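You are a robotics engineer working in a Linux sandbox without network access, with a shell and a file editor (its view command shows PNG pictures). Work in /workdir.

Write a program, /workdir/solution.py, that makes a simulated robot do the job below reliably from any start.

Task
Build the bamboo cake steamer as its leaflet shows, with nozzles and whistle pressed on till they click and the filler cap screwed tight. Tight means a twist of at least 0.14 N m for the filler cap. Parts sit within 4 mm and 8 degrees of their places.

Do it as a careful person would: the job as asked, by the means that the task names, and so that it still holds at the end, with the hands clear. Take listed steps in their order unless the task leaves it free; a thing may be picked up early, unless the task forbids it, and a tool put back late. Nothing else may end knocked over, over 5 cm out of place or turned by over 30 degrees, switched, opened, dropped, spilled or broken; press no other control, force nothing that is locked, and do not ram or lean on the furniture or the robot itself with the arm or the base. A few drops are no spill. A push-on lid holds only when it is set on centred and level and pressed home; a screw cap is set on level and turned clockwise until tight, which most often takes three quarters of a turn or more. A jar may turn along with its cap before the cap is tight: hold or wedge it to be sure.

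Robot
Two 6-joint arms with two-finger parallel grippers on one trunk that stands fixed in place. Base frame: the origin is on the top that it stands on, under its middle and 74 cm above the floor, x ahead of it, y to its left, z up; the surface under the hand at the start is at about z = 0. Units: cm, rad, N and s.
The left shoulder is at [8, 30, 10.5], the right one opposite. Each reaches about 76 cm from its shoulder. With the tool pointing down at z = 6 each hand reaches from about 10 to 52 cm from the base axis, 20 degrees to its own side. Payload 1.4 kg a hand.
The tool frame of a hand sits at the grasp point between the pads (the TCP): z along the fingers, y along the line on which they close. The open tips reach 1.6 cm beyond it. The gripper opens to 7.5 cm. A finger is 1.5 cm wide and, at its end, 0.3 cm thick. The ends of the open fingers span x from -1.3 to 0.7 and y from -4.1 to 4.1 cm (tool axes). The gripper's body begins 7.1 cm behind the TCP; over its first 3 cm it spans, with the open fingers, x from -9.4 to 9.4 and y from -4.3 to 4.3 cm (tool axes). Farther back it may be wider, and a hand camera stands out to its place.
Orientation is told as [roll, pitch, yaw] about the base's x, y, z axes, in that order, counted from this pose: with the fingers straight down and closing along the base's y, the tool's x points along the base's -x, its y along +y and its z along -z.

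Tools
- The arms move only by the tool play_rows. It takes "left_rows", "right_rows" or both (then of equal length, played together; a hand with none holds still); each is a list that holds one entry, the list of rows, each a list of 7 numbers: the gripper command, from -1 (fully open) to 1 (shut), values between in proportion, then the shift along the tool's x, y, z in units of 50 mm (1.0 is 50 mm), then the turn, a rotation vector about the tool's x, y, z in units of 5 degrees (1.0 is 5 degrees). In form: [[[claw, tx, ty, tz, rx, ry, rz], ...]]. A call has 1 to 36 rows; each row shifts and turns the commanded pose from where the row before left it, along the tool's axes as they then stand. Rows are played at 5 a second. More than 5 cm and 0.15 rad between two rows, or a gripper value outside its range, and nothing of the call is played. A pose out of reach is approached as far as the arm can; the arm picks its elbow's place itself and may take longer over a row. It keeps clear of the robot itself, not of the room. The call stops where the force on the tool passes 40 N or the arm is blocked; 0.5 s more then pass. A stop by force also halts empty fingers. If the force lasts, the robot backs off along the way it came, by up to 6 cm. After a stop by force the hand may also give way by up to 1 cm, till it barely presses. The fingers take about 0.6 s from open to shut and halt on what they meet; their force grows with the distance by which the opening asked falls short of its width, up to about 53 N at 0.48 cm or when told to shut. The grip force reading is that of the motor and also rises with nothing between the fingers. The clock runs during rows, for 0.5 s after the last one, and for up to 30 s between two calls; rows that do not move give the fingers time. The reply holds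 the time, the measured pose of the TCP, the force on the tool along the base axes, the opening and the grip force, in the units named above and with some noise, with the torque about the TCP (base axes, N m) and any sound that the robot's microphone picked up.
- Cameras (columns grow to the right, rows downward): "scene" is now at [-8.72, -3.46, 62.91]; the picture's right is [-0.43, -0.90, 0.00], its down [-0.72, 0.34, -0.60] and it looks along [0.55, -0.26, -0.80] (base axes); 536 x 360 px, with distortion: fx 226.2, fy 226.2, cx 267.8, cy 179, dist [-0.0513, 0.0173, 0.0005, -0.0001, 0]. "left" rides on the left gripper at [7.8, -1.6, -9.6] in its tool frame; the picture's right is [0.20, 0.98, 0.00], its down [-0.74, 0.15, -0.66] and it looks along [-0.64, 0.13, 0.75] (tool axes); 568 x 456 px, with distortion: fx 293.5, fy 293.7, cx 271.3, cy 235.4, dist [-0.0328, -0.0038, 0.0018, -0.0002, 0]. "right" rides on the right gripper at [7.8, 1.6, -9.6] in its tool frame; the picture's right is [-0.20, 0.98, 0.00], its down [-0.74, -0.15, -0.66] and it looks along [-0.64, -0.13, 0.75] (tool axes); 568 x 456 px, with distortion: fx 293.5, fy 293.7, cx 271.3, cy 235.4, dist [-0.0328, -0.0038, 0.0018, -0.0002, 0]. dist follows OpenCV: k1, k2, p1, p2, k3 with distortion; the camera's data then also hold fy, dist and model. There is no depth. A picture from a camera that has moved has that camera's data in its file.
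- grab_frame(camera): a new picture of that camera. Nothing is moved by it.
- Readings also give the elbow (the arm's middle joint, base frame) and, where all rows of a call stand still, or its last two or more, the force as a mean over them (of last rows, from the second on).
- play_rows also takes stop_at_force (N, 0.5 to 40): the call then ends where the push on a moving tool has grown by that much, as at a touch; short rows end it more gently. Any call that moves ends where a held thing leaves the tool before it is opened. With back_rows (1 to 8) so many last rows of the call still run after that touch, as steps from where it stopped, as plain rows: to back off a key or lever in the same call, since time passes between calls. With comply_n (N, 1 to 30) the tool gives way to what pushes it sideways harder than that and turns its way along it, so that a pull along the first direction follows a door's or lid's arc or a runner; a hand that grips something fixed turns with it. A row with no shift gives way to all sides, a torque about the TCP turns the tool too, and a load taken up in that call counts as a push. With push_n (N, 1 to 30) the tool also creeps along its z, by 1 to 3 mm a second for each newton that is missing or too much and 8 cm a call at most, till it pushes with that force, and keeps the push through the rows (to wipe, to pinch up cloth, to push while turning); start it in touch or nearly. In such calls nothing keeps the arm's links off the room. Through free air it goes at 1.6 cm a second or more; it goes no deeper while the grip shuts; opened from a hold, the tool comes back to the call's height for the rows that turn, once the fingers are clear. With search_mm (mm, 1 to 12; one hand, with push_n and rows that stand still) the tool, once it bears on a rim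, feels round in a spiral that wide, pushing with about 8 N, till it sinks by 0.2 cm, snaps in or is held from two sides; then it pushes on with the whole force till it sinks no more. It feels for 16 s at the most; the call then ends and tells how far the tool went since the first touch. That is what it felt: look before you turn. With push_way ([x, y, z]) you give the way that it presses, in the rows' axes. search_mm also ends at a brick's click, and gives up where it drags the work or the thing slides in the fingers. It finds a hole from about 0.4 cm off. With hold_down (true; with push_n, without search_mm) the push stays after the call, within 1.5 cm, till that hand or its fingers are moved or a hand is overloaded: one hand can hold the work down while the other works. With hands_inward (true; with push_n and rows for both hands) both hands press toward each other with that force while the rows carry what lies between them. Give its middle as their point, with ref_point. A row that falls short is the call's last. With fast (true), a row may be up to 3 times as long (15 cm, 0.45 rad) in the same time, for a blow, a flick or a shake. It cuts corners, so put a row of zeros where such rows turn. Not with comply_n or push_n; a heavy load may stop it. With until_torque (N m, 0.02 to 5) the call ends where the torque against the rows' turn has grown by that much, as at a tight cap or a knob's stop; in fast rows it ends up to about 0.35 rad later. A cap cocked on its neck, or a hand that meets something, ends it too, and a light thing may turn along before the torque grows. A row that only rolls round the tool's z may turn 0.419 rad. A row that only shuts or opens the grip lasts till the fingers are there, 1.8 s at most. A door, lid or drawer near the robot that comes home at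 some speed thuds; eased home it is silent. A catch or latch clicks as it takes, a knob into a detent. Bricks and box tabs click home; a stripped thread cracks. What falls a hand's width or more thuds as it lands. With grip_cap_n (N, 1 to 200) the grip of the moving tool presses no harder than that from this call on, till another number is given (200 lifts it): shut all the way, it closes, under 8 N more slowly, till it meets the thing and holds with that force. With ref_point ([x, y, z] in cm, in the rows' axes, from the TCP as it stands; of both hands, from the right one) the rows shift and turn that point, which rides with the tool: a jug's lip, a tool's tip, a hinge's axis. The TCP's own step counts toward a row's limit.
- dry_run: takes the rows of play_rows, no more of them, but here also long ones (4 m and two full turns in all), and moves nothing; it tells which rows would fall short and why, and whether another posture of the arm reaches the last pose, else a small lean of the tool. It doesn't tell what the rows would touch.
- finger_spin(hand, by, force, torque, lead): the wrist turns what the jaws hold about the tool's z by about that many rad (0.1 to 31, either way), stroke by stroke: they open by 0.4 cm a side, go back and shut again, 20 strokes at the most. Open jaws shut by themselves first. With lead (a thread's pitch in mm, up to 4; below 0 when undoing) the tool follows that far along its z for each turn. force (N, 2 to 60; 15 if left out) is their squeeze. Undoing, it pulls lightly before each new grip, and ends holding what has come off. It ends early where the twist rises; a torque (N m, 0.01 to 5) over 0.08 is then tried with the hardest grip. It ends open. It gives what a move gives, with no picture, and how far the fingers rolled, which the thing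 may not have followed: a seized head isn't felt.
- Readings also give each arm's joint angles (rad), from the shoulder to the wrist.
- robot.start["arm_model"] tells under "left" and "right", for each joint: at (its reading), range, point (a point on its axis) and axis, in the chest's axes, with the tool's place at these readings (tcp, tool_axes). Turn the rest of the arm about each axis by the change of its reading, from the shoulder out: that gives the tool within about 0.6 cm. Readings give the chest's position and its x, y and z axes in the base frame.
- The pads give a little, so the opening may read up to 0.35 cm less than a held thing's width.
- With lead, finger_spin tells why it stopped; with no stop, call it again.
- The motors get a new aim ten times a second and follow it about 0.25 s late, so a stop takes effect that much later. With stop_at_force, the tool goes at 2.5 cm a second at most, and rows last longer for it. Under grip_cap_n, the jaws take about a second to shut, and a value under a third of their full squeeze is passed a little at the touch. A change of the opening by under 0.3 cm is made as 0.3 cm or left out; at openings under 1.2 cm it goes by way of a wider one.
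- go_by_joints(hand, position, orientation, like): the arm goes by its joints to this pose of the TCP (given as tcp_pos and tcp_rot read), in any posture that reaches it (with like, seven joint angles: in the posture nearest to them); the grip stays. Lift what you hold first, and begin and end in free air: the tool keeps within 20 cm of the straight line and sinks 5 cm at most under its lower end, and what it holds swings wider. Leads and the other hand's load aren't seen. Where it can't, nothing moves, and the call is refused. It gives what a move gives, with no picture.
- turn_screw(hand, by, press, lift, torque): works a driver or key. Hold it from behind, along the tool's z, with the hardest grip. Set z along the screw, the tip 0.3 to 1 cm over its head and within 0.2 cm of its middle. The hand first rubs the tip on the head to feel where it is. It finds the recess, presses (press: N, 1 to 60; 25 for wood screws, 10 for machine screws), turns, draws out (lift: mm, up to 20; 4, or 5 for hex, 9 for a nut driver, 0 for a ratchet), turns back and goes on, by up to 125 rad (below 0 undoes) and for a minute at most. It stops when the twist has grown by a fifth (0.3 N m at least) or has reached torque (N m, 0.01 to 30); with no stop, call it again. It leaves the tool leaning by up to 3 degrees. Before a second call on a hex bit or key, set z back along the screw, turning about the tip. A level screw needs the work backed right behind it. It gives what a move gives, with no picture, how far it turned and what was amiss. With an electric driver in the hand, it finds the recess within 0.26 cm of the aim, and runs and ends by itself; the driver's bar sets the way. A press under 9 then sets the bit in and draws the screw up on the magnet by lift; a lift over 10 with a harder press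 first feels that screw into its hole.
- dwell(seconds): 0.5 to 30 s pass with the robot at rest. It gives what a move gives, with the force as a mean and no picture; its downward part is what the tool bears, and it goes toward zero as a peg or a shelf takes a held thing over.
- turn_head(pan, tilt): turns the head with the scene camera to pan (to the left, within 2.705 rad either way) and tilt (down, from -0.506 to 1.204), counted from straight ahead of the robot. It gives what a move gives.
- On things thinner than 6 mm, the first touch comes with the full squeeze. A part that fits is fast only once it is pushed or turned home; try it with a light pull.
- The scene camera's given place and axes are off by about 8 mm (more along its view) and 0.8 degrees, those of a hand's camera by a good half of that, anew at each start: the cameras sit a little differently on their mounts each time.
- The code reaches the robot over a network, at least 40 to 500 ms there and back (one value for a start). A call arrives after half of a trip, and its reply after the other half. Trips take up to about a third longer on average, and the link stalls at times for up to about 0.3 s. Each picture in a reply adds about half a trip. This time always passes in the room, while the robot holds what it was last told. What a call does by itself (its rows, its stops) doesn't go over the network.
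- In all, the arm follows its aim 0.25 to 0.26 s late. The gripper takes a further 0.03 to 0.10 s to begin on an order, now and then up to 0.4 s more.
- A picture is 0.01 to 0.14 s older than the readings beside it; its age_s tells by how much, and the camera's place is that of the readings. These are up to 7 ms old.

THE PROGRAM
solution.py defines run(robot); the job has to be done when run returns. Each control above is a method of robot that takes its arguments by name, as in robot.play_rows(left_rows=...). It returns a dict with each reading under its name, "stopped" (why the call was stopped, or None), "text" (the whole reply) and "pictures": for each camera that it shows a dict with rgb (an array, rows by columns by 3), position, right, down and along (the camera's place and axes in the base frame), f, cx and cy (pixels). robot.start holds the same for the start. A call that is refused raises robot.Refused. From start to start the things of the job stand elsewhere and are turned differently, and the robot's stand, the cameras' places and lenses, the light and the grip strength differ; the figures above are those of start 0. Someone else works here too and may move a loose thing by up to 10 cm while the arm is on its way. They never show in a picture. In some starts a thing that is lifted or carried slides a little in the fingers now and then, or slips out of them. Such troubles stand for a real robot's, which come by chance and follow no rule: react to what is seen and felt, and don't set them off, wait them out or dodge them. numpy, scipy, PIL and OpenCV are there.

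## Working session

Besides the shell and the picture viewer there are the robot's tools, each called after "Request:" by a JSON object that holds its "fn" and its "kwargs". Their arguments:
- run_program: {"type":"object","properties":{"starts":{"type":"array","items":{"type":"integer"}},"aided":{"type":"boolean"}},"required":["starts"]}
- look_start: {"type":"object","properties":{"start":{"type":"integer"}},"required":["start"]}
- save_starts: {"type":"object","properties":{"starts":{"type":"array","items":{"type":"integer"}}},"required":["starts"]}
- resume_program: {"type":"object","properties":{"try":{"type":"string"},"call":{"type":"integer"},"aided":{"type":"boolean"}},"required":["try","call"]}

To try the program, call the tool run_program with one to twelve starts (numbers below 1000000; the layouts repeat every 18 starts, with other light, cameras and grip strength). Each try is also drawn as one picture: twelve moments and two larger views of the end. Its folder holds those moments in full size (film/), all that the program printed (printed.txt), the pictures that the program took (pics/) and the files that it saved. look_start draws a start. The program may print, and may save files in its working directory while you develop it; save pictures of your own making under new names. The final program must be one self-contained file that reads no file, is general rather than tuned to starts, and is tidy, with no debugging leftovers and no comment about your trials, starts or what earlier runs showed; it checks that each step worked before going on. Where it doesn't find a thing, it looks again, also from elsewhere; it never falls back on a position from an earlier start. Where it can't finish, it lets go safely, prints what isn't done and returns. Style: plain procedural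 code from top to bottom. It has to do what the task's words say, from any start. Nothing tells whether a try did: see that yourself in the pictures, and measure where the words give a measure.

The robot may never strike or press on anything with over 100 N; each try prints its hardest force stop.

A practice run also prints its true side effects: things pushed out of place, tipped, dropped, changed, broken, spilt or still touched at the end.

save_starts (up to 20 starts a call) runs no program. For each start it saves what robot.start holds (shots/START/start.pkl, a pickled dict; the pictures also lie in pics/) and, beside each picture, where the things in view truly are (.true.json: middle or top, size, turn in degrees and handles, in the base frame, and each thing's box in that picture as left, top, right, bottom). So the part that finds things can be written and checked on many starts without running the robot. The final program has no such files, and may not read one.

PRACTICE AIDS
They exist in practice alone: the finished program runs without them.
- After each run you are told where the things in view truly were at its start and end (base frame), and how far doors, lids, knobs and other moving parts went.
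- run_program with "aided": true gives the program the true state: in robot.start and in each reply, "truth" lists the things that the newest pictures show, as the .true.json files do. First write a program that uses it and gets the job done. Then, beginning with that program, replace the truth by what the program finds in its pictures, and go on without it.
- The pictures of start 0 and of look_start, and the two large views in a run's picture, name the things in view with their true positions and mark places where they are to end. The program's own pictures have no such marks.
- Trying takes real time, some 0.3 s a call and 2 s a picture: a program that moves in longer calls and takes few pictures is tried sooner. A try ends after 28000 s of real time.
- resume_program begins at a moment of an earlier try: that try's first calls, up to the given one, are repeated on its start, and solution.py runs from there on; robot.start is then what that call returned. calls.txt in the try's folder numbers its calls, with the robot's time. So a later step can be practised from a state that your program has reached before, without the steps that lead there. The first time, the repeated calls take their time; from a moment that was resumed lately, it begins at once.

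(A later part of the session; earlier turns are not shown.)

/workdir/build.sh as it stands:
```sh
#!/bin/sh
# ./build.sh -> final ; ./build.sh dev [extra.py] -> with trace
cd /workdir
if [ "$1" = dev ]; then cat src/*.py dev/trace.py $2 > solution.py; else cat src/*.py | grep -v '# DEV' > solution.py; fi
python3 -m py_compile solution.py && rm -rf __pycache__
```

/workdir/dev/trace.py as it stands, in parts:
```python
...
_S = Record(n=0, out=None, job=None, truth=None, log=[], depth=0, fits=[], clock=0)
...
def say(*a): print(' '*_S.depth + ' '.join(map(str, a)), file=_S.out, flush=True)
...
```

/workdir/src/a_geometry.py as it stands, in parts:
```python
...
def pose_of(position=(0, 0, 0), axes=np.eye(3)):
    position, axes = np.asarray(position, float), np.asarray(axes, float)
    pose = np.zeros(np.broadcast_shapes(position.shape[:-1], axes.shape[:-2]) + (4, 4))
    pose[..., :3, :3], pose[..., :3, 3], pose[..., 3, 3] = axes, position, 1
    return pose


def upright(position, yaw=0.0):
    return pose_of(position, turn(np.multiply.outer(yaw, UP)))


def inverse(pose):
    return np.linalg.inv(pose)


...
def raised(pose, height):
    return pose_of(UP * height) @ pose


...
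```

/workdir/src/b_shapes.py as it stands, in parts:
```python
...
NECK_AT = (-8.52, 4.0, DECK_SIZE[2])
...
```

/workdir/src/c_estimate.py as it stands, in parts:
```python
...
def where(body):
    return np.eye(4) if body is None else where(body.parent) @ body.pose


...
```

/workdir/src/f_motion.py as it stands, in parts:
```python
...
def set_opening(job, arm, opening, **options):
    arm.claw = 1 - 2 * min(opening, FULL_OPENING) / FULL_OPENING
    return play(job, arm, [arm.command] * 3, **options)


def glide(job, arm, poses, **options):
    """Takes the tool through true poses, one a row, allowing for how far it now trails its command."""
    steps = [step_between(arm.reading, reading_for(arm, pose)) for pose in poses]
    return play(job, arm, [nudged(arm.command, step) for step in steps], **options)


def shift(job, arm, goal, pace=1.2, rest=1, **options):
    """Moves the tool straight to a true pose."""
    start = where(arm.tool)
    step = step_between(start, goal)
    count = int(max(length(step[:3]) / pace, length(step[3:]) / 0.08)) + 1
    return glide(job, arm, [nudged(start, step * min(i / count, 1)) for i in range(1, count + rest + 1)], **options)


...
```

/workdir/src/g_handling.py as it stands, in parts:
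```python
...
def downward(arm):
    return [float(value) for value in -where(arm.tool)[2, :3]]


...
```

```bash
cd /workdir && sed -n '/LINE UP/,$p' runs/009_start3/out.txt | grep -v truth | sed "s/'name': 'filler cap', //; s/'size': [^]]*\], //; s/{'push_n': 4, 'until_torque': 0.2}//; s/trail.*tool/tool/" | cut -c1-230
```

```text
LINE UP
 #72 t134 play l n19  [35.07, 20.92, 13.92] F [0.1, -0.1, 0.3] M [0.01, 0.0, -0.01] o 3.68 g 56.2  
      tool (34.59 21.08 13.62 y-17 l144.7) held (35.03 20.94 11.18 y13 l0.4)
 #73 LOOK left dec1:77/1 cap2:65/0 tub17:71/1 lost: []
 #74 t135 play l n3  [35.15, 20.82, 12.53] F [0.9, -0.3, -0.3] M [0.01, -0.01, 0.01] o 3.68 g 55.9  
      tool (34.62 20.96 12.15 y-18 l144.8) held (35.02 20.86 9.80 y13 l0.2)
 #75 LOOK left dec1:68/4 cap2:61/0 tub17:76/1 lost: []
place (34.98 20.89 8.30 y12 l0.0)
#76 t138 turn r n0 {'pan': 2.6, 'tilt': -0.3} [39.25, -30.15, 25.93] F [0.3, -0.3, -0.9] M [0.0, 0.02, 0.0] o 7.5 g 0.0  
['steamer boiler', 'steam deck', 'bamboo tube', 'bamboo tube', 'push rod', 'filler cap', 'steam whistle', 'blue parts tray', 'cream parts tray', 'steamer leaflet']
LOWER
 #79 t139 play l n2  [35.21, 20.73, 12.48] F [-0.3, 1.0, -0.4] M [0.01, 0.04, -0.05] o 3.68 g 55.8  
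      tool (34.72 20.92 12.11 y-18 l145.3) held (35.08 20.83 9.78 y12 l0.2)
 #80 t140 play l n2  [35.05, 20.8, 12.32] F [0.9, -0.1, -0.2] M [0.0, -0.01, 0.0] o 3.68 g 55.5  
      tool (34.56 20.99 11.95 y-18 l145.5) held (34.92 20.90 9.62 y12 l0.4)
 #81 t141 play l n2  [35.07, 20.79, 12.21] F [0.5, -0.7, 0.7] M [-0.03, -0.02, -0.02] o 3.68 g 55.6  
      tool (34.59 20.98 11.83 y-18 l145.0) held (34.96 20.89 9.51 y12 l0.2)
 #82 t142 play l n7 {'stop_at_force': 4} [35.1, 20.78, 12.11] F [-1.9, 0.8, -0.6] M [0.01, -0.03, 0.01] o 3.68 g 56.0 stopped in row 2 (left hand): TOUCH 
      tool (34.62 20.97 11.73 y-18 l144.7) held (35.00 20.88 9.41 y12 l0.4)
lowered 1.10
[{'centre': [35.4, 20.9, 10.5], 'yaw': 103.0, 'tilt': 1, 'foot_top_z': [9.3, 11.7]}, {'name': 'steam whistle', 'centre': [36.2, 2.5, 10.9], 'size': [2.2, 2.2, 5.2], 'yaw': 112.0, 'tilt': 0, 'foot_top_z': [8.3, 13.5]}]
PRESS
 #83 t145 play l n10 {'push_n': 5} [35.07, 20.84, 11.71] F [-1.8, 1.3, 3.9] M [0.06, 0.07, 0.0] o 3.68 g 56.1  
      tool (34.59 21.03 11.33 y-18 l144.7) held (34.98 20.93 9.01 y12 l0.4)
 #84 t147 play l n7 {'push_n': 1} [35.06, 20.77, 11.73] F [-0.9, 0.6, 5.2] M [0.08, 0.12, -0.04] o 3.68 g 55.5  
      tool (34.58 20.96 11.35 y-18 l144.8) held (34.97 20.86 9.03 y12 l0.4)
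[{'centre': [35.4, 21.0, 10.1], 'yaw': 103.0, 'tilt': 0, 'foot_top_z': [8.9, 11.3]}, {'name': 'steam whistle', 'centre': [36.2, 2.5, 10.9], 'size': [2.2, 2.2, 5.2], 'yaw': 112.0, 'tilt': 0, 'foot_top_z': [8.3, 13.5]}]
#85 t148 play l n5  [35.22, 20.94, 11.65] F [-2.4, 1.5, 2.2] M [0.05, -0.22, 0.01] o 3.68 g 55.9  
     tool (34.80 21.03 11.34 y-35 l144.8) held (35.13 20.82 9.02 y-5 l0.4)
TURNED 0.30 [{'centre': [35.5, 20.9, 10.1], 'yaw': 86.0, 'tilt': 0, 'foot_top_z': [8.9, 11.3]}]
#86 t150 play l n5  [35.2, 21.01, 11.54] F [-1.1, 1.7, 3.3] M [-0.24, 0.19, -0.02] o 3.68 g 55.9  
     tool (34.84 21.00 11.33 y-52 l144.4) held (35.11 20.70 9.00 y-21 l0.7)
TURNED 0.60 [{'centre': [35.5, 20.9, 10.1], 'yaw': 70.0, 'tilt': 0, 'foot_top_z': [8.9, 11.3]}]
#87 t152 play l n5  [35.24, 21.23, 11.4] F [1.2, 2.0, 3.5] M [-0.1, 0.4, -0.04] o 3.68 g 56.6  
     tool (34.95 21.12 11.31 y-69 l144.3) held (35.12 20.74 8.99 y-39 l0.9)
TURNED 0.90 [{'centre': [35.5, 20.9, 10.1], 'yaw': 53.0, 'tilt': 0, 'foot_top_z': [8.9, 11.3]}]
#88 t153 play l n5  [35.26, 21.3, 11.26] F [1.9, 0.4, 3.4] M [-0.14, 0.55, 0.02] o 3.68 g 56.1  
     tool (35.04 21.10 11.28 y-85 l144.3) held (35.11 20.69 8.96 y-55 l0.9)
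TURNED 1.20 [{'centre': [35.5, 20.9, 10.1], 'yaw': 36.0, 'tilt': 0, 'foot_top_z': [8.9, 11.3]}]
#89 t155 play l n5  [35.17, 21.36, 11.15] F [2.9, 2.6, 5.5] M [-0.07, 0.6, 0.0] o 3.68 g 56.0  
     tool (35.02 21.07 11.26 y-103 l144.4) held (34.95 20.67 8.93 y-73 l0.7)
TURNED 1.50 [{'centre': [35.5, 20.9, 10.1], 'yaw': 19.0, 'tilt': 0, 'foot_top_z': [8.9, 11.3]}]
#90 t156 play l n3  [35.22, 21.36, 11.21] F [0.5, -0.4, -0.2] M [0.02, 0.0, -0.01] o 4.96 g 0.0  
     tool (35.07 21.07 11.32 y-103 l144.4) held (35.00 20.67 8.99 y-73 l0.7)
#91 t162 play l n22  [35.39, 20.67, 11.1] F [-1.6, 0.8, 0.1] M [0.0, 0.0, -0.02] o 4.96 g 0.0  
     tool (34.69 20.78 11.01 y73 l144.8) held (34.79 21.16 8.68 y103 l0.4)
#92 t163 play l n3  [35.5, 20.59, 11.12] F [-0.3, 1.4, 0.0] M [-0.04, -0.14, -0.03] o 3.64 g 55.7  
     tool (34.80 20.70 11.03 y73 l144.6) held (34.90 21.08 8.70 y103 l0.5)
#93 t164 play l n5  [35.54, 20.61, 11.17] F [0.5, -1.0, 6.6] M [-0.1, 0.44, 0.0] o 3.64 g 55.9  
     tool (34.85 20.80 10.99 y56 l144.5) held (35.07 21.14 8.67 y86 l0.7)
TURNED 1.80 [{'centre': [35.3, 20.9, 10.0], 'yaw': 2.0, 'tilt': 0, 'foot_top_z': [8.8, 11.3]}]
#94 t166 play l n5  [35.45, 20.59, 11.25] F [-0.2, 0.2, 5.5] M [-0.06, 0.26, 0.02] o 3.64 g 56.0  
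     tool (34.79 20.84 10.99 y38 l144.3) held (35.10 21.11 8.67 y69 l0.8)
TURNED 2.10 [{'centre': [35.3, 20.9, 10.0], 'yaw': -15.0, 'tilt': 0, 'foot_top_z': [8.8, 11.2]}]
#95 t168 play l n5  [35.36, 20.66, 11.31] F [-0.3, -1.5, 5.4] M [0.13, 0.12, 0.02] o 3.64 g 55.5  
     tool (34.75 20.92 10.98 y21 l144.4) held (35.12 21.09 8.66 y52 l0.7)
TURNED 2.40 [{'centre': [35.3, 20.9, 10.0], 'yaw': -32.0, 'tilt': 0, 'foot_top_z': [8.8, 11.2]}]
#96 t169 play l n5  [35.28, 20.7, 11.32] F [-0.8, -1.6, 2.5] M [0.29, 0.11, 0.03] o 3.64 g 55.5  
     tool (34.72 20.94 10.95 y4 l144.4) held (35.13 21.00 8.63 y34 l0.8)
TURNED 2.70 [{'centre': [35.3, 20.9, 10.0], 'yaw': -49.0, 'tilt': 0, 'foot_top_z': [8.8, 11.2]}]
#97 t171 play l n5  [35.29, 20.85, 11.3] F [-0.4, -0.3, 4.2] M [0.02, -0.02, 0.04] o 3.64 g 55.6  
     tool (34.79 21.04 10.93 y-13 l144.5) held (35.19 20.97 8.61 y17 l0.7)
TURNED 3.00 [{'centre': [35.4, 21.0, 10.0], 'yaw': -67.0, 'tilt': 0, 'foot_top_z': [8.8, 11.2]}]
#98 t172 play l n5  [35.36, 20.94, 11.25] F [-1.1, 0.6, 5.7] M [0.05, 0.04, 0.01] o 3.64 g 56.1  
     tool (34.92 21.05 10.93 y-30 l144.2) held (35.29 20.86 8.60 y-0 l0.9)
TURNED 3.30 [{'centre': [35.5, 21.0, 10.0], 'yaw': -83.0, 'tilt': 0, 'foot_top_z': [8.8, 11.2]}]
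#99 t174 play l n5  [35.3, 20.93, 11.13] F [-1.3, 2.0, 5.2] M [-0.07, 0.03, 0.04] o 3.64 g 55.5  
     tool (34.92 20.95 10.89 y-47 l144.3) held (35.23 20.67 8.57 y-17 l0.8)
TURNED 3.60 [{'centre': [35.5, 21.0, 10.0], 'yaw': -100.0, 'tilt': 0, 'foot_top_z': [8.8, 11.2]}]
#100 t176 play l n5  [35.28, 21.04, 11.04] F [0.5, -0.2, 1.5] M [-0.11, 0.09, 0.02] o 3.64 g 55.9  
     tool (34.97 20.96 10.92 y-65 l144.2) held (35.18 20.59 8.60 y-34 l1.0)
TURNED 3.90 [{'centre': [35.5, 21.0, 9.9], 'yaw': -117.0, 'tilt': 0, 'foot_top_z': [8.7, 11.2]}]
#101 t177 play l n5  [35.27, 21.13, 10.89] F [1.1, 1.4, 3.3] M [-0.3, 0.26, 0.01] o 3.64 g 55.3  
     tool (35.04 20.95 10.88 y-81 l144.2) held (35.14 20.54 8.56 y-51 l1.0)
TURNED 4.20 [{'centre': [35.5, 21.0, 9.9], 'yaw': -134.0, 'tilt': 0, 'foot_top_z': [8.7, 11.1]}]
#102 t179 play l n5  [35.16, 21.21, 10.77] F [0.6, 0.9, 2.7] M [-0.09, 0.1, 0.02] o 3.64 g 55.8  
     tool (35.00 20.94 10.86 y-99 l144.1) held (34.97 20.52 8.54 y-68 l1.1)
TURNED 4.50 [{'centre': [35.5, 21.0, 9.9], 'yaw': -151.0, 'tilt': 0, 'foot_top_z': [8.7, 11.1]}]
#103 t180 play l n3  [35.09, 21.29, 10.68] F [0.3, -0.5, 0.3] M [0.0, 0.01, 0.04] o 5.04 g 0.1  
     tool (34.93 21.02 10.77 y-99 l144.3) held (34.90 20.61 8.45 y-69 l0.8)
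#104 t185 play l n22  [35.55, 20.81, 10.7] F [0.9, -0.4, 0.3] M [-0.03, 0.0, -0.02] o 5.04 g 0.0  
     tool (34.86 20.89 10.63 y77 l144.6) held (34.92 21.29 8.31 y107 l0.6)
#105 t186 play l n3  [35.64, 20.8, 10.64] F [2.7, -0.6, 1.4] M [0.22, 0.39, 0.04] o 3.64 g 56.2  
     tool (34.95 20.88 10.57 y77 l144.8) held (35.01 21.27 8.24 y107 l0.4)
#106 t188 play l n5  [35.61, 20.7, 10.66] F [0.0, -1.4, 5.8] M [-0.02, 0.02, 0.01] o 3.64 g 56.3  
     tool (34.92 20.87 10.51 y60 l144.6) held (35.10 21.23 8.19 y90 l0.5)
TURNED 4.80 [{'centre': [35.4, 21.0, 9.9], 'yaw': -168.0, 'tilt': 0, 'foot_top_z': [8.7, 11.1]}]
#107 t190 play l n5  [35.55, 20.68, 10.74] F [-2.2, 0.6, 5.5] M [-0.52, -0.21, -0.05] o 3.64 g 56.0  
     tool (34.89 20.91 10.51 y44 l144.6) held (35.16 21.21 8.18 y74 l0.5)
TURNED 5.10 [{'centre': [35.4, 21.0, 9.9], 'yaw': 175.0, 'tilt': 0, 'foot_top_z': [8.7, 11.1]}]
#108 t191 play l n5  [35.5, 20.71, 10.85] F [-1.9, 0.1, 1.9] M [-0.01, -0.1, 0.03] o 3.64 g 55.5  
     tool (34.88 20.97 10.54 y26 l144.9) held (35.22 21.16 8.22 y56 l0.3)
TURNED 5.40 [{'centre': [35.4, 21.0, 9.9], 'yaw': 158.0, 'tilt': 0, 'foot_top_z': [8.7, 11.1]}]
#109 t193 play l n5  [35.49, 20.73, 10.89] F [-1.9, -0.3, 2.9] M [-0.01, -0.03, 0.07] o 3.64 g 56.0  
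     tool (34.92 20.98 10.54 y9 l145.1) held (35.29 21.07 8.21 y39 l0.1)
TURNED 5.70 [{'centre': [35.5, 21.0, 9.9], 'yaw': 141.0, 'tilt': 0, 'foot_top_z': [8.7, 11.1]}]
#110 t194 play l n5  [35.43, 20.77, 10.86] F [-1.8, 1.7, 4.4] M [-0.06, 0.06, 0.05] o 3.64 g 56.0  
     tool (34.92 20.98 10.49 y-8 l145.0) held (35.30 20.95 8.16 y22 l0.2)
TURNED 6.00 [{'centre': [35.5, 21.0, 9.8], 'yaw': 123.0, 'tilt': 0, 'foot_top_z': [8.6, 11.1]}]
#111 t196 play l n5  [35.37, 20.79, 10.82] F [-1.5, 0.2, 4.0] M [-0.31, 0.31, 0.03] o 3.64 g 55.8  
     tool (34.92 20.93 10.48 y-25 l144.8) held (35.28 20.78 8.16 y5 l0.3)
TURNED 6.30 [{'centre': [35.5, 21.0, 9.8], 'yaw': 107.0, 'tilt': 0, 'foot_top_z': [8.6, 11.0]}]
#112 t198 play l n5  [35.33, 20.93, 10.72] F [-2.5, 2.0, 3.4] M [-0.06, 0.01, 0.06] o 3.64 g 55.5  
     tool (34.94 20.98 10.46 y-43 l144.8) held (35.24 20.72 8.14 y-13 l0.4)
TURNED 6.60 [{'centre': [35.5, 21.0, 9.8], 'yaw': 89.0, 'tilt': 0, 'foot_top_z': [8.6, 11.0]}]
#113 t199 play l n5  [35.28, 20.98, 10.61] F [-2.8, 1.2, 3.6] M [0.0, -0.13, 0.04] o 3.64 g 55.5  
     tool (34.96 20.93 10.46 y-60 l144.7) held (35.17 20.60 8.13 y-29 l0.4)
TURNED 6.90 [{'centre': [35.5, 21.0, 9.8], 'yaw': 72.0, 'tilt': 0, 'foot_top_z': [8.6, 11.0]}]
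#114 t201 play l n5  [35.27, 21.11, 10.49] F [-0.3, 0.9, 3.5] M [-0.02, 0.21, 0.02] o 3.64 g 56.0  
     tool (35.02 20.96 10.45 y-77 l144.8) held (35.14 20.59 8.13 y-47 l0.4)
TURNED 7.20 [{'centre': [35.5, 21.0, 9.8], 'yaw': 55.0, 'tilt': 0, 'foot_top_z': [8.6, 11.0]}]
#115 t202 play l n5  [35.23, 21.21, 10.34] F [1.9, 0.9, 3.8] M [0.05, 0.34, 0.05] o 3.64 g 56.0  
     tool (35.05 20.97 10.40 y-94 l144.9) held (35.06 20.58 8.08 y-64 l0.5)
TURNED 7.50 [{'centre': [35.5, 21.0, 9.8], 'yaw': 38.0, 'tilt': 0, 'foot_top_z': [8.6, 11.0]}]
#116 t204 play l n5  [35.14, 21.27, 10.26] F [0.9, 0.4, 3.8] M [0.12, 0.19, 0.01] o 3.64 g 55.6  
     tool (35.01 20.95 10.39 y-111 l144.9) held (34.90 20.57 8.06 y-81 l0.4)
TURNED 7.80 [{'centre': [35.5, 21.0, 9.8], 'yaw': 21.0, 'tilt': 0, 'foot_top_z': [8.6, 11.0]}]
#117 t206 play l n3  [35.16, 21.29, 10.31] F [-0.2, 0.2, 0.3] M [-0.02, 0.01, 0.03] o 5.04 g 0.0  
     tool (35.03 20.97 10.44 y-111 l145.0) held (34.93 20.60 8.11 y-81 l0.4)
#118 t211 play l n22  [35.49, 20.74, 10.3] F [-1.2, 1.3, -0.4] M [0.02, 0.03, -0.02] o 5.04 g 0.1  
     tool (34.80 20.89 10.18 y64 l145.0) held (34.93 21.25 7.85 y95 l0.3)
#119 t212 play l n3  [35.62, 20.66, 10.3] F [0.5, 0.2, 0.9] M [-0.07, -0.04, -0.02] o 3.68 g 56.6  
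     tool (34.93 20.81 10.17 y64 l145.0) held (35.08 21.17 7.85 y95 l0.1)
#120 t214 play l n5  [35.61, 20.7, 10.34] F [-1.6, 0.0, 5.6] M [-0.39, -0.24, -0.05] o 3.68 g 56.1  
     tool (34.94 20.92 10.13 y48 l144.7) held (35.19 21.23 7.81 y78 l0.4)
TURNED 8.10 [{'centre': [35.4, 21.0, 9.7], 'yaw': 5.0, 'tilt': 0, 'foot_top_z': [8.5, 11.0]}]
#121 t215 play l n5  [35.57, 20.71, 10.43] F [-1.3, -1.5, 5.5] M [0.01, -0.02, 0.03] o 3.68 g 55.6  
     tool (34.94 20.97 10.14 y31 l144.7) held (35.27 21.19 7.81 y61 l0.4)
TURNED 8.40 [{'centre': [35.4, 21.0, 9.7], 'yaw': -13.0, 'tilt': 0, 'foot_top_z': [8.5, 10.9]}]
#122 t217 play l n5  [35.56, 20.62, 10.47] F [-3.3, 1.3, 5.9] M [-0.46, -0.04, -0.03] o 3.68 g 56.0  
     tool (34.98 20.88 10.12 y14 l144.6) held (35.37 21.00 7.80 y44 l0.5)
TURNED 8.70 [{'centre': [35.5, 21.0, 9.7], 'yaw': -29.0, 'tilt': 0, 'foot_top_z': [8.5, 10.9]}]
#123 t218 play l n5  [35.53, 20.54, 10.49] F [-1.0, 0.5, 4.4] M [-0.41, 0.07, 0.04] o 3.68 g 56.0  
     tool (35.01 20.77 10.11 y-3 l144.6) held (35.41 20.77 7.79 y27 l0.5)
TURNED 9.00 [{'centre': [35.5, 20.9, 9.7], 'yaw': -46.0, 'tilt': 0, 'foot_top_z': [8.5, 10.9]}]
#124 t220 play l n5  [35.5, 20.59, 10.51] F [0.0, 0.7, -1.1] M [-0.02, -0.01, -0.06] o 3.68 g 56.3 stopped in row 4 (left hand): the torque grew by the amount asked 
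     tool (35.02 20.78 10.14 y-14 l144.7) held (35.41 20.70 7.82 y16 l0.5)
TURNED 9.30 [{'centre': [35.5, 20.9, 9.7], 'yaw': -57.0, 'tilt': 0, 'foot_top_z': [8.5, 10.9]}]
#125 t221 play l n3 {'push_n': 4} [35.5, 20.67, 10.44] F [-2.3, -0.1, 5.5] M [0.06, 0.06, 0.06] o 3.68 g 56.2  
     tool (35.02 20.86 10.07 y-15 l144.3) held (35.42 20.76 7.75 y15 l0.9)
TURNED 9.33 [{'centre': [35.5, 20.9, 9.7], 'yaw': -58.0, 'tilt': 0, 'foot_top_z': [8.5, 10.9]}]
#126 t222 play l n3 {'push_n': 4} [35.56, 20.7, 10.47] F [-1.3, -0.4, 3.3] M [0.05, 0.0, 0.12] o 3.68 g 56.1  
     tool (35.08 20.88 10.10 y-16 l144.4) held (35.48 20.77 7.78 y14 l0.8)
TURNED 9.36 [{'centre': [35.6, 20.9, 9.7], 'yaw': -60.0, 'tilt': 0, 'foot_top_z': [8.5, 10.9]}]
#127 t223 play l n3 {'push_n': 4} [35.56, 20.71, 10.46] F [-1.8, -0.2, 3.5] M [0.04, -0.07, 0.14] o 3.68 g 55.7  
     tool (35.09 20.88 10.10 y-18 l144.4) held (35.48 20.76 7.77 y12 l0.8)
TURNED 9.39 [{'centre': [35.6, 20.9, 9.7], 'yaw': -61.0, 'tilt': 0, 'foot_top_z': [8.5, 10.9]}]
#128 t224 play l n3 {'push_n': 4} [35.54, 20.69, 10.44] F [-2.6, 1.0, 6.9] M [0.06, -0.09, 0.13] o 3.68 g 56.3  
     tool (35.08 20.86 10.08 y-19 l144.4) held (35.46 20.73 7.76 y11 l0.8)
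TURNED 9.42 [{'centre': [35.6, 20.9, 9.7], 'yaw': -62.0, 'tilt': 0, 'foot_top_z': [8.5, 10.9]}]
#129 t226 play l n3 {'push_n': 4} [35.54, 20.72, 10.44] F [-2.9, 0.4, 5.9] M [0.06, -0.06, 0.16] o 3.68 g 55.8  
     tool (35.08 20.88 10.09 y-21 l144.4) held (35.47 20.74 7.76 y9 l0.8)
TURNED 9.45 [{'centre': [35.6, 20.9, 9.7], 'yaw': -64.0, 'tilt': 0, 'foot_top_z': [8.5, 10.9]}]
#130 t227 play l n3 {'push_n': 4} [35.52, 20.68, 10.43] F [-2.4, -0.3, 6.4] M [0.08, -0.09, 0.12] o 3.68 g 55.9  
     tool (35.07 20.83 10.08 y-23 l144.5) held (35.45 20.68 7.76 y7 l0.7)
TURNED 9.48 [{'centre': [35.6, 20.9, 9.7], 'yaw': -66.0, 'tilt': 0, 'foot_top_z': [8.5, 10.9]}]
#131 t228 play l n3 {'push_n': 4} [35.53, 20.73, 10.45] F [-3.6, 0.2, 3.1] M [0.04, -0.16, 0.18] o 3.68 g 56.2  
     tool (35.08 20.87 10.11 y-25 l144.5) held (35.45 20.71 7.78 y5 l0.7)
TURNED 9.51 [{'centre': [35.6, 20.9, 9.7], 'yaw': -68.0, 'tilt': 0, 'foot_top_z': [8.5, 10.9]}]
#132 t229 play l n3 {'push_n': 4} [35.52, 20.74, 10.42] F [-2.9, 0.2, 5.7] M [0.0, -0.06, 0.19] o 3.68 g 55.5  
     tool (35.08 20.87 10.08 y-26 l144.5) held (35.44 20.70 7.76 y4 l0.7)
TURNED 9.54 [{'centre': [35.6, 20.9, 9.7], 'yaw': -69.0, 'tilt': 0, 'foot_top_z': [8.5, 10.9]}]
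#133 t230 play l n3 {'push_n': 4} [35.52, 20.75, 10.43] F [-3.3, 0.3, 3.2] M [0.02, -0.23, 0.24] o 3.68 g 55.6  
     tool (35.09 20.88 10.10 y-28 l144.5) held (35.45 20.69 7.77 y2 l0.7)
TURNED 9.57 [{'centre': [35.6, 20.9, 9.7], 'yaw': -71.0, 'tilt': 0, 'foot_top_z': [8.5, 10.9]}]
#134 t231 play l n3 {'push_n': 4} [35.48, 20.76, 10.41] F [-3.6, 1.0, 5.8] M [0.02, -0.11, 0.19] o 3.68 g 56.0  
     tool (35.05 20.88 10.08 y-29 l144.4) held (35.41 20.68 7.76 y1 l0.8)
TURNED 9.60 [{'centre': [35.6, 20.9, 9.7], 'yaw': -72.0, 'tilt': 0, 'foot_top_z': [8.5, 10.9]}]
#135 t233 play l n3 {'push_n': 4} [35.48, 20.78, 10.4] F [-3.5, 0.8, 5.5] M [0.03, -0.15, 0.2] o 3.68 g 55.6  
     tool (35.06 20.89 10.08 y-31 l144.6) held (35.40 20.69 7.76 y-1 l0.6)
TURNED 9.63 [{'centre': [35.6, 20.9, 9.7], 'yaw': -74.0, 'tilt': 0, 'foot_top_z': [8.5, 10.9]}]
#136 t234 play l n3 {'push_n': 4} [35.45, 20.78, 10.39] F [-2.9, 1.7, 7.9] M [0.06, -0.17, 0.27] o 3.68 g 55.9  
     tool (35.03 20.88 10.08 y-33 l144.7) held (35.37 20.67 7.76 y-3 l0.6)
TURNED 9.66 [{'centre': [35.6, 20.9, 9.7], 'yaw': -76.0, 'tilt': 0, 'foot_top_z': [8.5, 10.9]}]
#137 t235 play l n3 {'push_n': 4} [35.44, 20.8, 10.4] F [-1.1, 0.2, 5.4] M [0.13, -0.02, 0.26] o 3.68 g 56.4  
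     tool (35.03 20.89 10.10 y-35 l144.7) held (35.36 20.67 7.78 y-5 l0.6)
TURNED 9.69 [{'centre': [35.6, 20.9, 9.7], 'yaw': -78.0, 'tilt': 0, 'foot_top_z': [8.5, 10.9]}]
LET GO
 #138 t237 play l n3  [35.52, 20.77, 10.5] F [0.5, 0.5, -0.5] M [-0.04, -0.01, 0.0] o 4.88 g 0.1  
      tool (35.11 20.86 10.20 y-35 l144.5) 
 #139 t238 play l n4  [35.35, 20.74, 13.24] F [0.0, -0.8, -0.9] M [0.03, 0.0, -0.01] o 4.88 g 0.0  
      tool (34.91 20.82 12.95 y-36 l145.0) 
 #140 LOOK left dec1:71/3 cap2:61/8 tub17:71/2 whi4:38/2 lost: []
rel (-8.18 4.43 0.81 y83 l3.4)
[{'centre': [35.6, 20.9, 9.7], 'yaw': -78.0, 'tilt': 0, 'foot_top_z': [8.5, 10.9]}, {'name': 'steam whistle', 'centre': [36.2, 2.4, 10.9], 'size': [2.2, 2.2, 5.2], 'yaw': 112.0, 'tilt': 0, 'foot_top_z': [8.3, 13.5]}]
END calls 140 clock 238 real 267 cpu 3
```

```bash
cd /workdir
tail -3 runs/009_start3/calls.txt
cat > dev/x2.py <<'EOF'
RESUME='/workdir/runs/009_start3/ck_140.pkl'
def _cap():
    T=_S.truth if isinstance(_S.truth,list) else _S.truth['things']
    return [(t['centre'],t['yaw']) for t in T if 'cap' in t['name'] or 'boiler' in t['name'] or 'deck' in t['name']]
def resumed(job):
    arm=job.arms['left']; place=where(job.deck)@pose_of(NECK_AT)
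    g=raised(where(arm.tool),-2.2)
    shift(job,arm,g); shift(job,arm,g); set_opening(job,arm,0)
    def about(a):
        c=upright(place[:3,3]); return c@upright((0,0,0),a)@inverse(c)@where(arm.tool)
    set_opening(job,arm,5); glide(job,arm,[about(0.14*i) for i in range(1,12)]); set_opening(job,arm,0)
    for k in range(14):
        r=glide(job,arm,[about(-0.1*i) for i in (1,2,2,2)],push_n=4,push_way=downward(arm))
        say('TURNED',_cap())
    set_opening(job,arm,5); shift(job,arm,raised(where(arm.tool),4))
EOF
./build.sh dev dev/x2.py
```

```text
138 236.7 s play_rows
139 238.1 s play_rows
140 238.2 s grab_frame
```

Request:
{"fn": "resume_program", "kwargs": {"try": "009_start3", "call": 140, "aided": true}}

```text
start 3: the program ran to its end; ended at 270 s after 22 calls; force stops 0; side effects: none; picture: runs/010_start3/film.png
truly, at the start (base frame, cm): steamer boiler middle [31.7, 12.3, 4.0], turned 92.0 degrees; steam deck middle [24.5, 44.4, 2.6], turned -94.0 degrees; sieve cup middle [32.3, -9.2, 2.0], turned -90.0 degrees; bamboo tube middle [40.3, 54.1, 3.5], turned -94.0 degrees; tube stopper middle [40.3, -9.2, 2.0], turned -90.0 degrees; sieve cup middle [32.3, -16.4, 2.0], turned -90.0 degrees; bamboo tube middle [39.7, 46.9, 3.5], turned -94.0 degrees; tube stopper middle [40.3, -16.4, 2.0], turned -90.0 degrees; sieve cup middle [32.3, -23.6, 2.0], turned -90.0 degrees; bamboo tube middle [39.2, 39.7, 3.5], turned -94.0 degrees; tube stopper middle [40.3, -23.6, 2.0], turned -90.0 degrees; sieve cup middle [32.3, -30.8, 2.0], turned -90.0 degrees; bamboo tube middle [45.1, 10.2, 3.1], turned -165.0 degrees; tube stopper middle [40.3, -30.8, 2.0], turned -90.0 degrees; push rod middle [48.1, -28.0, 4.5], turned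 -90.0 degrees; steam nozzle middle [18.9, -6.1, 1.6], turned 72.0 degrees
truly, at the end (base frame, cm): steamer boiler middle [31.8, 12.3, 4.0], turned 92.0 degrees; steam deck middle [31.7, 12.2, 9.4], turned -88.0 degrees; sieve cup middle [32.3, -16.4, 2.0], turned -90.0 degrees; sieve cup middle [32.3, -23.6, 2.0], turned -90.0 degrees; tube stopper middle [40.3, -23.6, 2.0], turned -90.0 degrees; bamboo tube middle [45.1, 10.2, 3.1], turned -165.0 degrees; tube stopper middle [40.3, -30.8, 2.0], turned -90.0 degrees; push rod middle [48.1, -28.0, 4.5], turned -90.0 degrees; filler cap middle [35.4, 20.8, 9.6], turned 124.0 degrees; steam whistle middle [36.2, 2.3, 10.9], turned 112.0 degrees; blue parts tray middle [30.5, 43.9, 0.6], turned -94.0 degrees; cream parts tray middle [36.8, -20.0, 1.4], turned -90.0 degrees; steamer leaflet middle [65.0, 16.0, 13.3], turned -89.0 degrees
```

```bash
cd /workdir && cat runs/010_start3/out.txt | grep -v trail | sed "s/{'push_n': 4}//" | cut -c1-150 | tail -30
```

```text
TURNED [([31.8, 12.3, 4.0], 92.0), ([31.7, 12.3, 9.4], -88.0)]
#148 t250 play l n4  [35.63, 20.54, 10.84] F [0.0, -0.7, 5.5] M [-0.18, 0.3, 0.0] o 3.62 g 56.2  
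TURNED [([31.8, 12.3, 4.0], 92.0), ([31.8, 12.3, 9.4], -89.0)]
#149 t251 play l n4  [35.6, 20.56, 10.88] F [-2.8, -0.3, 6.4] M [-0.23, 0.0, 0.05] o 3.62 g 56.1  
TURNED [([31.8, 12.3, 4.0], 92.0), ([31.8, 12.3, 9.4], -89.0)]
#150 t253 play l n4  [35.54, 20.56, 10.87] F [-3.3, 0.7, 7.4] M [-0.19, -0.27, -0.01] o 3.62 g 55.8  
TURNED [([31.8, 12.3, 4.0], 92.0), ([31.8, 12.3, 9.4], -89.0)]
#151 t254 play l n4  [35.5, 20.57, 10.89] F [-2.5, 1.2, 3.3] M [-0.26, -0.36, -0.02] o 3.62 g 56.0  
TURNED [([31.8, 12.3, 4.0], 92.0), ([31.8, 12.3, 9.4], -89.0)]
#152 t255 play l n4  [35.42, 20.57, 10.89] F [-1.9, 0.8, 4.8] M [-0.32, -0.05, 0.04] o 3.62 g 55.5  
TURNED [([31.8, 12.3, 4.0], 92.0), ([31.8, 12.3, 9.4], -89.0)]
#153 t257 play l n4  [35.39, 20.68, 10.82] F [-3.8, 1.8, 4.2] M [-0.16, 0.02, 0.02] o 3.62 g 56.0  
TURNED [([31.8, 12.3, 4.0], 92.0), ([31.8, 12.3, 9.4], -89.0)]
#154 t258 play l n4  [35.36, 20.73, 10.77] F [-2.2, 3.5, 3.7] M [-0.36, -0.07, 0.04] o 3.62 g 55.7  
TURNED [([31.8, 12.3, 4.0], 92.0), ([31.8, 12.3, 9.4], -89.0)]
#155 t259 play l n4  [35.32, 20.76, 10.69] F [0.1, 1.2, 2.6] M [-0.17, 0.15, 0.0] o 3.62 g 55.9  
TURNED [([31.8, 12.3, 4.0], 92.0), ([31.8, 12.3, 9.4], -89.0)]
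#156 t261 play l n4  [35.3, 20.78, 10.63] F [1.9, 1.5, 2.7] M [-0.23, 0.4, 0.03] o 3.62 g 55.9  
TURNED [([31.8, 12.3, 4.0], 92.0), ([31.8, 12.2, 9.4], -89.0)]
#157 t262 play l n4  [35.26, 20.83, 10.52] F [0.6, 0.5, 3.8] M [0.05, 0.46, 0.08] o 3.62 g 56.0  
TURNED [([31.8, 12.3, 4.0], 92.0), ([31.8, 12.2, 9.4], -89.0)]
#158 t264 play l n4  [35.25, 20.91, 10.43] F [2.0, 1.7, 2.4] M [-0.13, 0.22, 0.09] o 3.62 g 56.1  
TURNED [([31.8, 12.3, 4.0], 92.0), ([31.8, 12.2, 9.4], -89.0)]
#159 t265 play l n4  [35.03, 21.0, 10.39] F [2.0, 1.6, 2.0] M [-0.22, 0.26, -0.01] o 3.62 g 56.2  
TURNED [([31.8, 12.3, 4.0], 92.0), ([31.7, 12.2, 9.4], -88.0)]
#160 t266 play l n4  [34.99, 21.04, 10.31] F [2.3, 1.4, 6.7] M [-0.02, 0.05, 0.1] o 3.62 g 55.9  
TURNED [([31.8, 12.3, 4.0], 92.0), ([31.7, 12.2, 9.4], -88.0)]
#161 t268 play l n3  [35.03, 21.08, 10.36] F [-1.0, 0.5, 0.8] M [0.01, 0.0, 0.0] o 5.02 g 0.1  
#162 t270 play l n5  [34.65, 21.16, 14.08] F [-0.2, 0.5, -1.0] M [0.0, -0.04, 0.02] o 5.02 g 0.0  
END calls 162 clock 270 real 72 cpu 1
```

```bash
cd /workdir && head -20 runs/010_start3/out.txt | cut -c1-150; cat > dev/x2.py <<'EOF'
RESUME='/workdir/runs/010_start3/ck_162.pkl'
def _cap():
    T=_S.truth if isinstance(_S.truth,list) else _S.truth['things']
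    return [(t['centre'],t['yaw'],t['foot_top_z']) for t in T if 'cap' in t['name'] or 'deck' in t['name']]
def resumed(job):
    arm=job.arms['left']; place=where(job.deck)@pose_of(NECK_AT)
    job.robot.grab_frame(camera='scene'); job.robot.grab_frame(camera='right'); job.robot.grab_frame(camera='left')
    def about(a):
        c=upright(place[:3,3]); return c@upright((0,0,0),a)@inverse(c)@where(arm.tool)
    for s in range(2):
        glide(job,arm,[about(0.14*i) for i in range(1,22)])
        g=raised(where(arm.tool),10.95-where(arm.tool)[2,3])
        shift(job,arm,g); shift(job,arm,g); set_opening(job,arm,0)
        for k in range(14):
            r=glide(job,arm,[about(-0.105*i) for i in (1,2,2,2)],push_n=4,push_way=downward(arm))
            say('TURNED',_cap())
        job.robot.grab_frame(camera='left')
        set_opening(job,arm,5); shift(job,arm,raised(where(arm.tool),2))
EOF
./build.sh dev dev/x2.py
```

```text
#141 t239 play l n3  [35.25, 20.74, 11.17] F [-0.3, 0.8, 0.1] M [0.02, 0.02, 0.0] o 4.88 g 0.1  
     trail [-0.01  0.03  0.03] [-0.12  0.03  0.31] tool (34.82 20.87 10.83 y-36 l145.1) 
#142 t240 play l n2  [35.27, 20.74, 10.99] F [0.9, -0.3, 0.4] M [0.02, -0.02, -0.01] o 4.88 g 0.0  
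     trail [-0.    0.06 -0.01] [-0.02  0.09  0.27] tool (34.84 20.87 10.65 y-36 l145.2) 
#143 t242 play l n3  [35.28, 20.72, 10.97] F [1.1, 0.8, 1.0] M [-0.13, 0.06, -0.02] o 3.68 g 56.6  
     trail [ 0.01  0.04 -0.03] [0.1  0.02 0.37] tool (34.85 20.85 10.63 y-36 l145.2) 
#144 t243 play l n3  [35.28, 20.73, 10.96] F [0.1, -0.3, 1.2] M [0.0, 0.02, 0.02] o 4.98 g 0.1  
     trail [ 0.01  0.05 -0.04] [0.1  0.02 0.37] tool (34.85 20.86 10.62 y-36 l145.2) 
#145 t246 play l n11  [35.7, 20.52, 10.76] F [-1.0, 0.0, -0.7] M [-0.02, 0.02, 0.02] o 4.98 g 0.0  
     trail [ 0.01  0.   -0.13] [-0.   -0.04  0.04] tool (35.03 20.71 10.55 y52 l145.1) 
#146 t247 play l n3  [35.72, 20.5, 10.77] F [0.5, 0.0, 0.2] M [0.0, 0.03, -0.01] o 3.62 g 56.3  
     trail [ 0.03 -0.02 -0.12] [-0.15 -0.06 -0.03] tool (35.05 20.69 10.56 y52 l145.2) 
#147 t248 play l n4 {'push_n': 4} [35.67, 20.56, 10.79] F [1.3, -1.2, 5.5] M [-0.01, 0.44, 0.04] o 3.62 g 56.1  
     trail [ 0.05  0.08 -0.15] [ 0.22 -0.41  0.19] tool (35.02 20.78 10.53 y41 l144.7) 
TURNED [([31.8, 12.3, 4.0], 92.0), ([31.7, 12.3, 9.4], -88.0)]
#148 t250 play l n4 {'push_n': 4} [35.63, 20.54, 10.84] F [0.0, -0.7, 5.5] M [-0.18, 0.3, 0.0] o 3.62 g 56.2  
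     trail [ 0.07  0.08 -0.14] [ 0.24 -0.48  0.82] tool (35.01 20.79 10.53 y30 l144.6) 
TURNED [([31.8, 12.3, 4.0], 92.0), ([31.8, 12.3, 9.4], -89.0)]
#149 t251 play l n4 {'push_n': 4} [35.6, 20.56, 10.88] F [-2.8, -0.3, 6.4] M [-0.23, 0.0, 0.05] o 3.62 g 56.1  
     trail [ 0.1   0.1  -0.14] [ 0.32 -0.63  0.71] tool (35.01 20.82 10.52 y18 l144.5) 
```

Request:
{"fn": "resume_program", "kwargs": {"try": "010_start3", "call": 162, "aided": true}}

```text
start 3: the program ran to its end; ended at 332 s after 45 calls; force stops 0; side effects: putu deck is still touched; picture: runs/011_start3/film.png
truly, at the start (base frame, cm): steamer boiler middle [31.7, 12.3, 4.0], turned 92.0 degrees; steam deck middle [24.5, 44.4, 2.6], turned -94.0 degrees; sieve cup middle [32.3, -9.2, 2.0], turned -90.0 degrees; bamboo tube middle [40.3, 54.1, 3.5], turned -94.0 degrees; tube stopper middle [40.3, -9.2, 2.0], turned -90.0 degrees; sieve cup middle [32.3, -16.4, 2.0], turned -90.0 degrees; bamboo tube middle [39.7, 46.9, 3.5], turned -94.0 degrees; tube stopper middle [40.3, -16.4, 2.0], turned -90.0 degrees; sieve cup middle [32.3, -23.6, 2.0], turned -90.0 degrees; bamboo tube middle [39.2, 39.7, 3.5], turned -94.0 degrees; tube stopper middle [40.3, -23.6, 2.0], turned -90.0 degrees; sieve cup middle [32.3, -30.8, 2.0], turned -90.0 degrees; bamboo tube middle [45.1, 10.2, 3.1], turned -165.0 degrees; tube stopper middle [40.3, -30.8, 2.0], turned -90.0 degrees; push rod middle [48.1, -28.0, 4.5], turned -90.0 degrees; steam nozzle middle [18.9, -6.1, 1.6], turned 72.0 degrees
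truly, at the end (base frame, cm): steamer boiler middle [24.0, 10.2, 4.0], turned 96.0 degrees; steam deck middle [23.7, 10.0, 9.9], turned -84.0 degrees; tube stopper middle [40.3, -9.2, 2.0], turned -90.0 degrees; tube stopper middle [40.3, -16.4, 2.0], turned -90.0 degrees; tube stopper middle [40.3, -23.6, 2.0], turned -90.0 degrees; bamboo tube middle [45.1, 10.2, 3.1], turned -165.0 degrees; tube stopper middle [40.3, -30.8, 2.0], turned -90.0 degrees; push rod middle [48.1, -28.0, 4.5], turned -90.0 degrees; filler cap middle [26.9, 18.9, 10.3], turned 107.0 degrees; cream parts tray middle [36.8, -20.0, 1.4], turned -90.0 degrees; steamer leaflet middle [65.0, 16.0, 13.3], turned -89.0 degrees
```

```bash
cd /workdir && cat runs/011_start3/out.txt | grep -v trail | sed "s/{'push_n': 4}//" | paste -sd' ' | sed 's/ #/\n#/g; s/play l //g; s/TURNED//g' | cut -c1-220
```

```text
#166 t275 n21  [36.36, 20.65, 14.37] F [0.9, 0.0, 0.3] M [-0.02, 0.0, 0.01] o 5.02 g 0.0  
#167 t277 n4  [36.21, 20.68, 11.26] F [1.1, -0.4, 0.4] M [0.02, -0.03, -0.01] o 5.02 g 0.0  
#168 t278 n2  [36.33, 20.58, 11.04] F [-0.3, -0.1, -0.4] M [0.0, 0.01, -0.03] o 5.02 g 0.0  
#169 t279 n3  [36.03, 20.75, 11.02] F [-0.1, -0.6, 3.2] M [-0.02, 0.03, 0.03] o 3.68 g 56.1  
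#170 t280 n4  [36.06, 20.75, 11.03] F [-1.2, -0.5, 3.7] M [0.25, 0.43, 0.21] o 3.68 g 55.7    [([31.8, 12.2, 9.4], -89.0, [7.2, 11.5]), ([35.5, 20.8, 9.5], 111.0, [8.3, 10.7])]
#171 t282 n4  [36.08, 20.76, 11.08] F [-1.6, -3.2, 5.1] M [0.53, 0.37, 0.69] o 3.7 g 56.0    [([31.8, 12.2, 9.4], -89.0, [7.2, 11.5]), ([35.6, 20.8, 9.5], 102.0, [8.3, 10.7])]
#172 t283 n4  [36.29, 20.59, 11.11] F [-0.8, -0.1, 2.8] M [-0.16, 0.07, 0.65] o 3.62 g 52.2    [([31.8, 12.2, 9.4], -89.0, [7.2, 11.5]), ([35.6, 20.8, 9.5], 102.0, [8.3, 10.7])]
#173 t285 n4  [36.56, 20.58, 11.14] F [-1.2, 0.4, 3.9] M [-0.14, 0.0, 0.77] o 3.56 g 48.7    [([31.8, 12.2, 9.4], -89.0, [7.2, 11.5]), ([35.6, 20.8, 9.5], 102.0, [8.3, 10.7])]
#174 t286 n4  [36.9, 20.42, 11.2] F [-0.7, 0.6, 6.7] M [0.03, 0.19, 0.71] o 3.4 g 53.2    [([31.8, 12.2, 9.4], -89.0, [7.2, 11.5]), ([35.6, 20.8, 9.5], 102.0, [8.3, 10.7])]
#175 t287 n4  [37.72, 19.98, 11.67] F [0.6, 0.1, 0.5] M [0.02, 0.0, 0.01] o 0.0 g 42.7 stopped in row 4 (left hand): the held thing left the tool   [([31.6, 12.2, 9.4], -88.0, [7.2, 11.5]), ([35.3, 20.8, 9.5], 103.0, [8.
#176 t289 n4  [37.8, 19.52, 11.34] F [0.5, 0.9, 3.0] M [0.0, 0.03, -0.03] o 0.0 g 42.5    [([31.6, 12.2, 9.4], -88.0, [7.2, 11.5]), ([35.3, 20.8, 9.5], 103.0, [8.3, 10.7])]
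#177 t290 n4  [37.64, 19.08, 11.14] F [1.2, -0.9, 2.2] M [0.05, 0.02, 0.0] o 0.0 g 42.6    [([31.6, 12.2, 9.4], -88.0, [7.2, 11.5]), ([35.3, 20.8, 9.5], 103.0, [8.3, 10.7])]
#178 t291 n4  [37.5, 18.62, 10.91] F [2.3, 0.8, 4.5] M [0.01, 0.06, 0.02] o 0.0 g 43.5    [([31.6, 12.2, 9.4], -88.0, [7.2, 11.5]), ([35.3, 20.8, 9.5], 103.0, [8.3, 10.7])]
#179 t293 n4  [36.93, 18.02, 10.57] F [1.6, -0.9, 2.7] M [0.04, 0.04, 0.0] o 0.0 g 42.9    [([31.6, 12.2, 9.4], -88.0, [7.2, 11.5]), ([35.3, 20.8, 9.5], 103.0, [8.3, 10.7])]
#180 t294 n4  [36.42, 17.63, 10.28] F [1.5, -0.8, 4.0] M [0.08, 0.02, 0.01] o 0.0 g 43.2    [([31.6, 12.2, 9.4], -88.0, [7.2, 11.5]), ([35.3, 20.8, 9.5], 103.0, [8.3, 10.7])]
#181 t296 n4  [35.89, 17.51, 10.09] F [1.6, -0.7, 4.4] M [0.02, -0.03, -0.02] o 0.0 g 42.9    [([31.6, 12.2, 9.4], -88.0, [7.2, 11.5]), ([35.3, 20.8, 9.5], 103.0, [8.3, 10.7])]
#182 t297 n4  [35.14, 17.46, 10.01] F [1.3, -0.6, 4.5] M [-0.04, -0.04, 0.06] o 0.0 g 43.1    [([31.6, 12.2, 9.4], -88.0, [7.2, 11.5]), ([35.3, 20.8, 9.5], 103.0, [8.3, 10.7])]
#183 t299 n4  [34.05, 17.56, 9.96] F [2.2, -0.5, 5.1] M [-0.03, -0.06, 0.04] o 0.0 g 43.1    [([31.6, 12.2, 9.4], -88.0, [7.2, 11.5]), ([35.3, 20.8, 9.5], 103.0, [8.3, 10.7])]
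#185 t300 n3  [34.52, 17.29, 10.21] F [4.6, 0.6, 9.6] M [0.05, 0.12, -0.03] o 5.0 g 0.0  
#186 t302 n3  [32.86, 18.0, 11.6] F [-0.7, 1.2, -0.4] M [-0.03, 0.02, -0.05] o 5.04 g 0.1  
#187 t306 n21  [38.36, 23.58, 11.68] F [-0.8, 0.0, -0.7] M [-0.02, -0.03, -0.03] o 5.04 g 0.0  
#188 t307 n2  [38.3, 23.53, 11.14] F [0.0, 0.0, 0.6] M [0.01, 0.0, 0.03] o 5.04 g 0.1  
#189 t308 n2  [38.4, 23.57, 11.01] F [-0.2, -0.1, 0.6] M [0.0, 0.02, 0.0] o 5.04 g 0.0  
#190 t310 n3  [38.48, 23.63, 11.06] F [-0.3, 0.4, 0.6] M [0.01, -0.04, 0.0] o 0.0 g 43.0  
#191 t311 n4  [38.98, 22.97, 10.37] F [1.4, -1.1, 0.5] M [0.01, 0.02, -0.01] o 0.0 g 43.1    [([31.6, 12.2, 9.4], -88.0, [7.2, 11.5]), ([35.3, 20.8, 9.5], 103.0, [8.3, 10.7])]
#192 t312 n4  [39.44, 22.22, 9.8] F [-0.1, -0.7, 0.7] M [0.01, 0.04, 0.0] o 0.0 g 43.1    [([31.6, 12.2, 9.4], -88.0, [7.2, 11.5]), ([35.3, 20.8, 9.5], 103.0, [8.3, 10.7])]
#193 t314 n4  [39.88, 21.31, 9.18] F [2.0, -0.2, 3.5] M [-0.01, 0.15, 0.0] o 0.0 g 43.0    [([31.6, 12.2, 9.4], -88.0, [7.2, 11.5]), ([35.3, 20.8, 9.5], 103.0, [8.3, 10.7])]
#194 t315 n4  [39.99, 20.5, 8.98] F [1.1, 0.4, 1.5] M [0.01, 0.1, -0.04] o 0.0 g 43.2    [([31.6, 12.2, 9.4], -88.0, [7.2, 11.5]), ([35.3, 20.8, 9.5], 103.0, [8.3, 10.7])]
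#195 t316 n4  [40.04, 19.55, 8.85] F [1.6, 0.4, 2.3] M [0.01, 0.13, -0.02] o 0.0 g 43.1    [([31.6, 12.2, 9.4], -88.0, [7.2, 11.5]), ([35.3, 20.8, 9.5], 103.0, [8.3, 10.7])]
#196 t318 n4  [39.96, 18.93, 8.76] F [0.9, 2.0, 4.2] M [-0.01, 0.07, -0.04] o 0.0 g 43.2    [([31.6, 12.2, 9.4], -88.0, [7.2, 11.5]), ([35.3, 20.8, 9.5], 103.0, [8.3, 10.7])]
#197 t319 n4  [39.92, 18.38, 8.81] F [2.1, 3.7, 3.0] M [0.04, 0.0, -0.05] o 0.0 g 42.7    [([31.6, 12.1, 9.4], -88.0, [7.2, 11.5]), ([35.3, 20.8, 9.5], 103.0, [8.3, 10.7])]
#198 t321 n4  [39.8, 17.66, 8.87] F [2.3, 5.2, 3.8] M [0.05, 0.04, -0.01] o 0.0 g 42.8    [([31.6, 12.1, 9.4], -88.0, [7.2, 11.5]), ([35.3, 20.8, 9.5], 103.0, [8.3, 10.7])]
#199 t322 n4  [39.62, 17.05, 8.9] F [4.4, 5.1, 4.4] M [0.05, 0.0, -0.08] o 0.0 g 42.7    [([31.6, 12.1, 9.4], -88.0, [7.2, 11.5]), ([35.3, 20.8, 9.5], 103.0, [8.3, 10.7])]
#200 t323 n4  [39.38, 16.49, 8.94] F [5.2, 6.0, 4.0] M [0.09, -0.03, -0.03] o 0.0 g 42.9    [([31.6, 12.1, 9.4], -88.0, [7.2, 11.5]), ([35.3, 20.7, 9.5], 103.0, [8.3, 10.7])]
#201 t325 n4  [38.9, 15.79, 8.98] F [7.7, 6.2, 2.6] M [0.04, -0.05, -0.01] o 0.0 g 43.3    [([31.4, 11.9, 9.4], -88.0, [7.2, 11.5]), ([35.1, 20.6, 9.5], 103.0, [8.3, 10.7])]
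#202 t326 n4  [37.94, 14.7, 9.03] F [6.7, 5.0, 2.8] M [0.04, -0.04, -0.03] o 0.0 g 43.5    [([30.6, 11.3, 9.4], -89.0, [7.2, 11.5]), ([34.4, 19.9, 9.5], 102.0, [8.3, 10.7])]
#203 t328 n4  [36.67, 13.8, 8.98] F [7.6, 3.0, 3.6] M [0.04, -0.03, 0.0] o 0.0 g 43.5    [([29.3, 10.5, 9.4], -90.0, [7.2, 11.5]), ([33.3, 19.0, 9.5], 101.0, [8.3, 10.7])]
#204 t329 n4  [35.38, 13.24, 8.92] F [8.1, 4.0, 4.2] M [-0.02, -0.04, 0.1] o 0.0 g 43.0    [([27.8, 10.1, 9.4], -90.0, [7.2, 11.5]), ([31.8, 18.6, 9.5], 101.0, [8.3, 10.7])]
#206 t330 n3  [35.28, 12.59, 9.36] F [8.3, 1.5, 8.3] M [-0.04, 0.15, 0.03] o 4.88 g 0.0  
#207 t332 n3  [33.71, 13.26, 10.41] F [6.5, 1.6, -2.7] M [-0.02, -0.11, -0.01] o 4.92 g 0.0   END calls 207 clock 332 real 106 cpu 1
```

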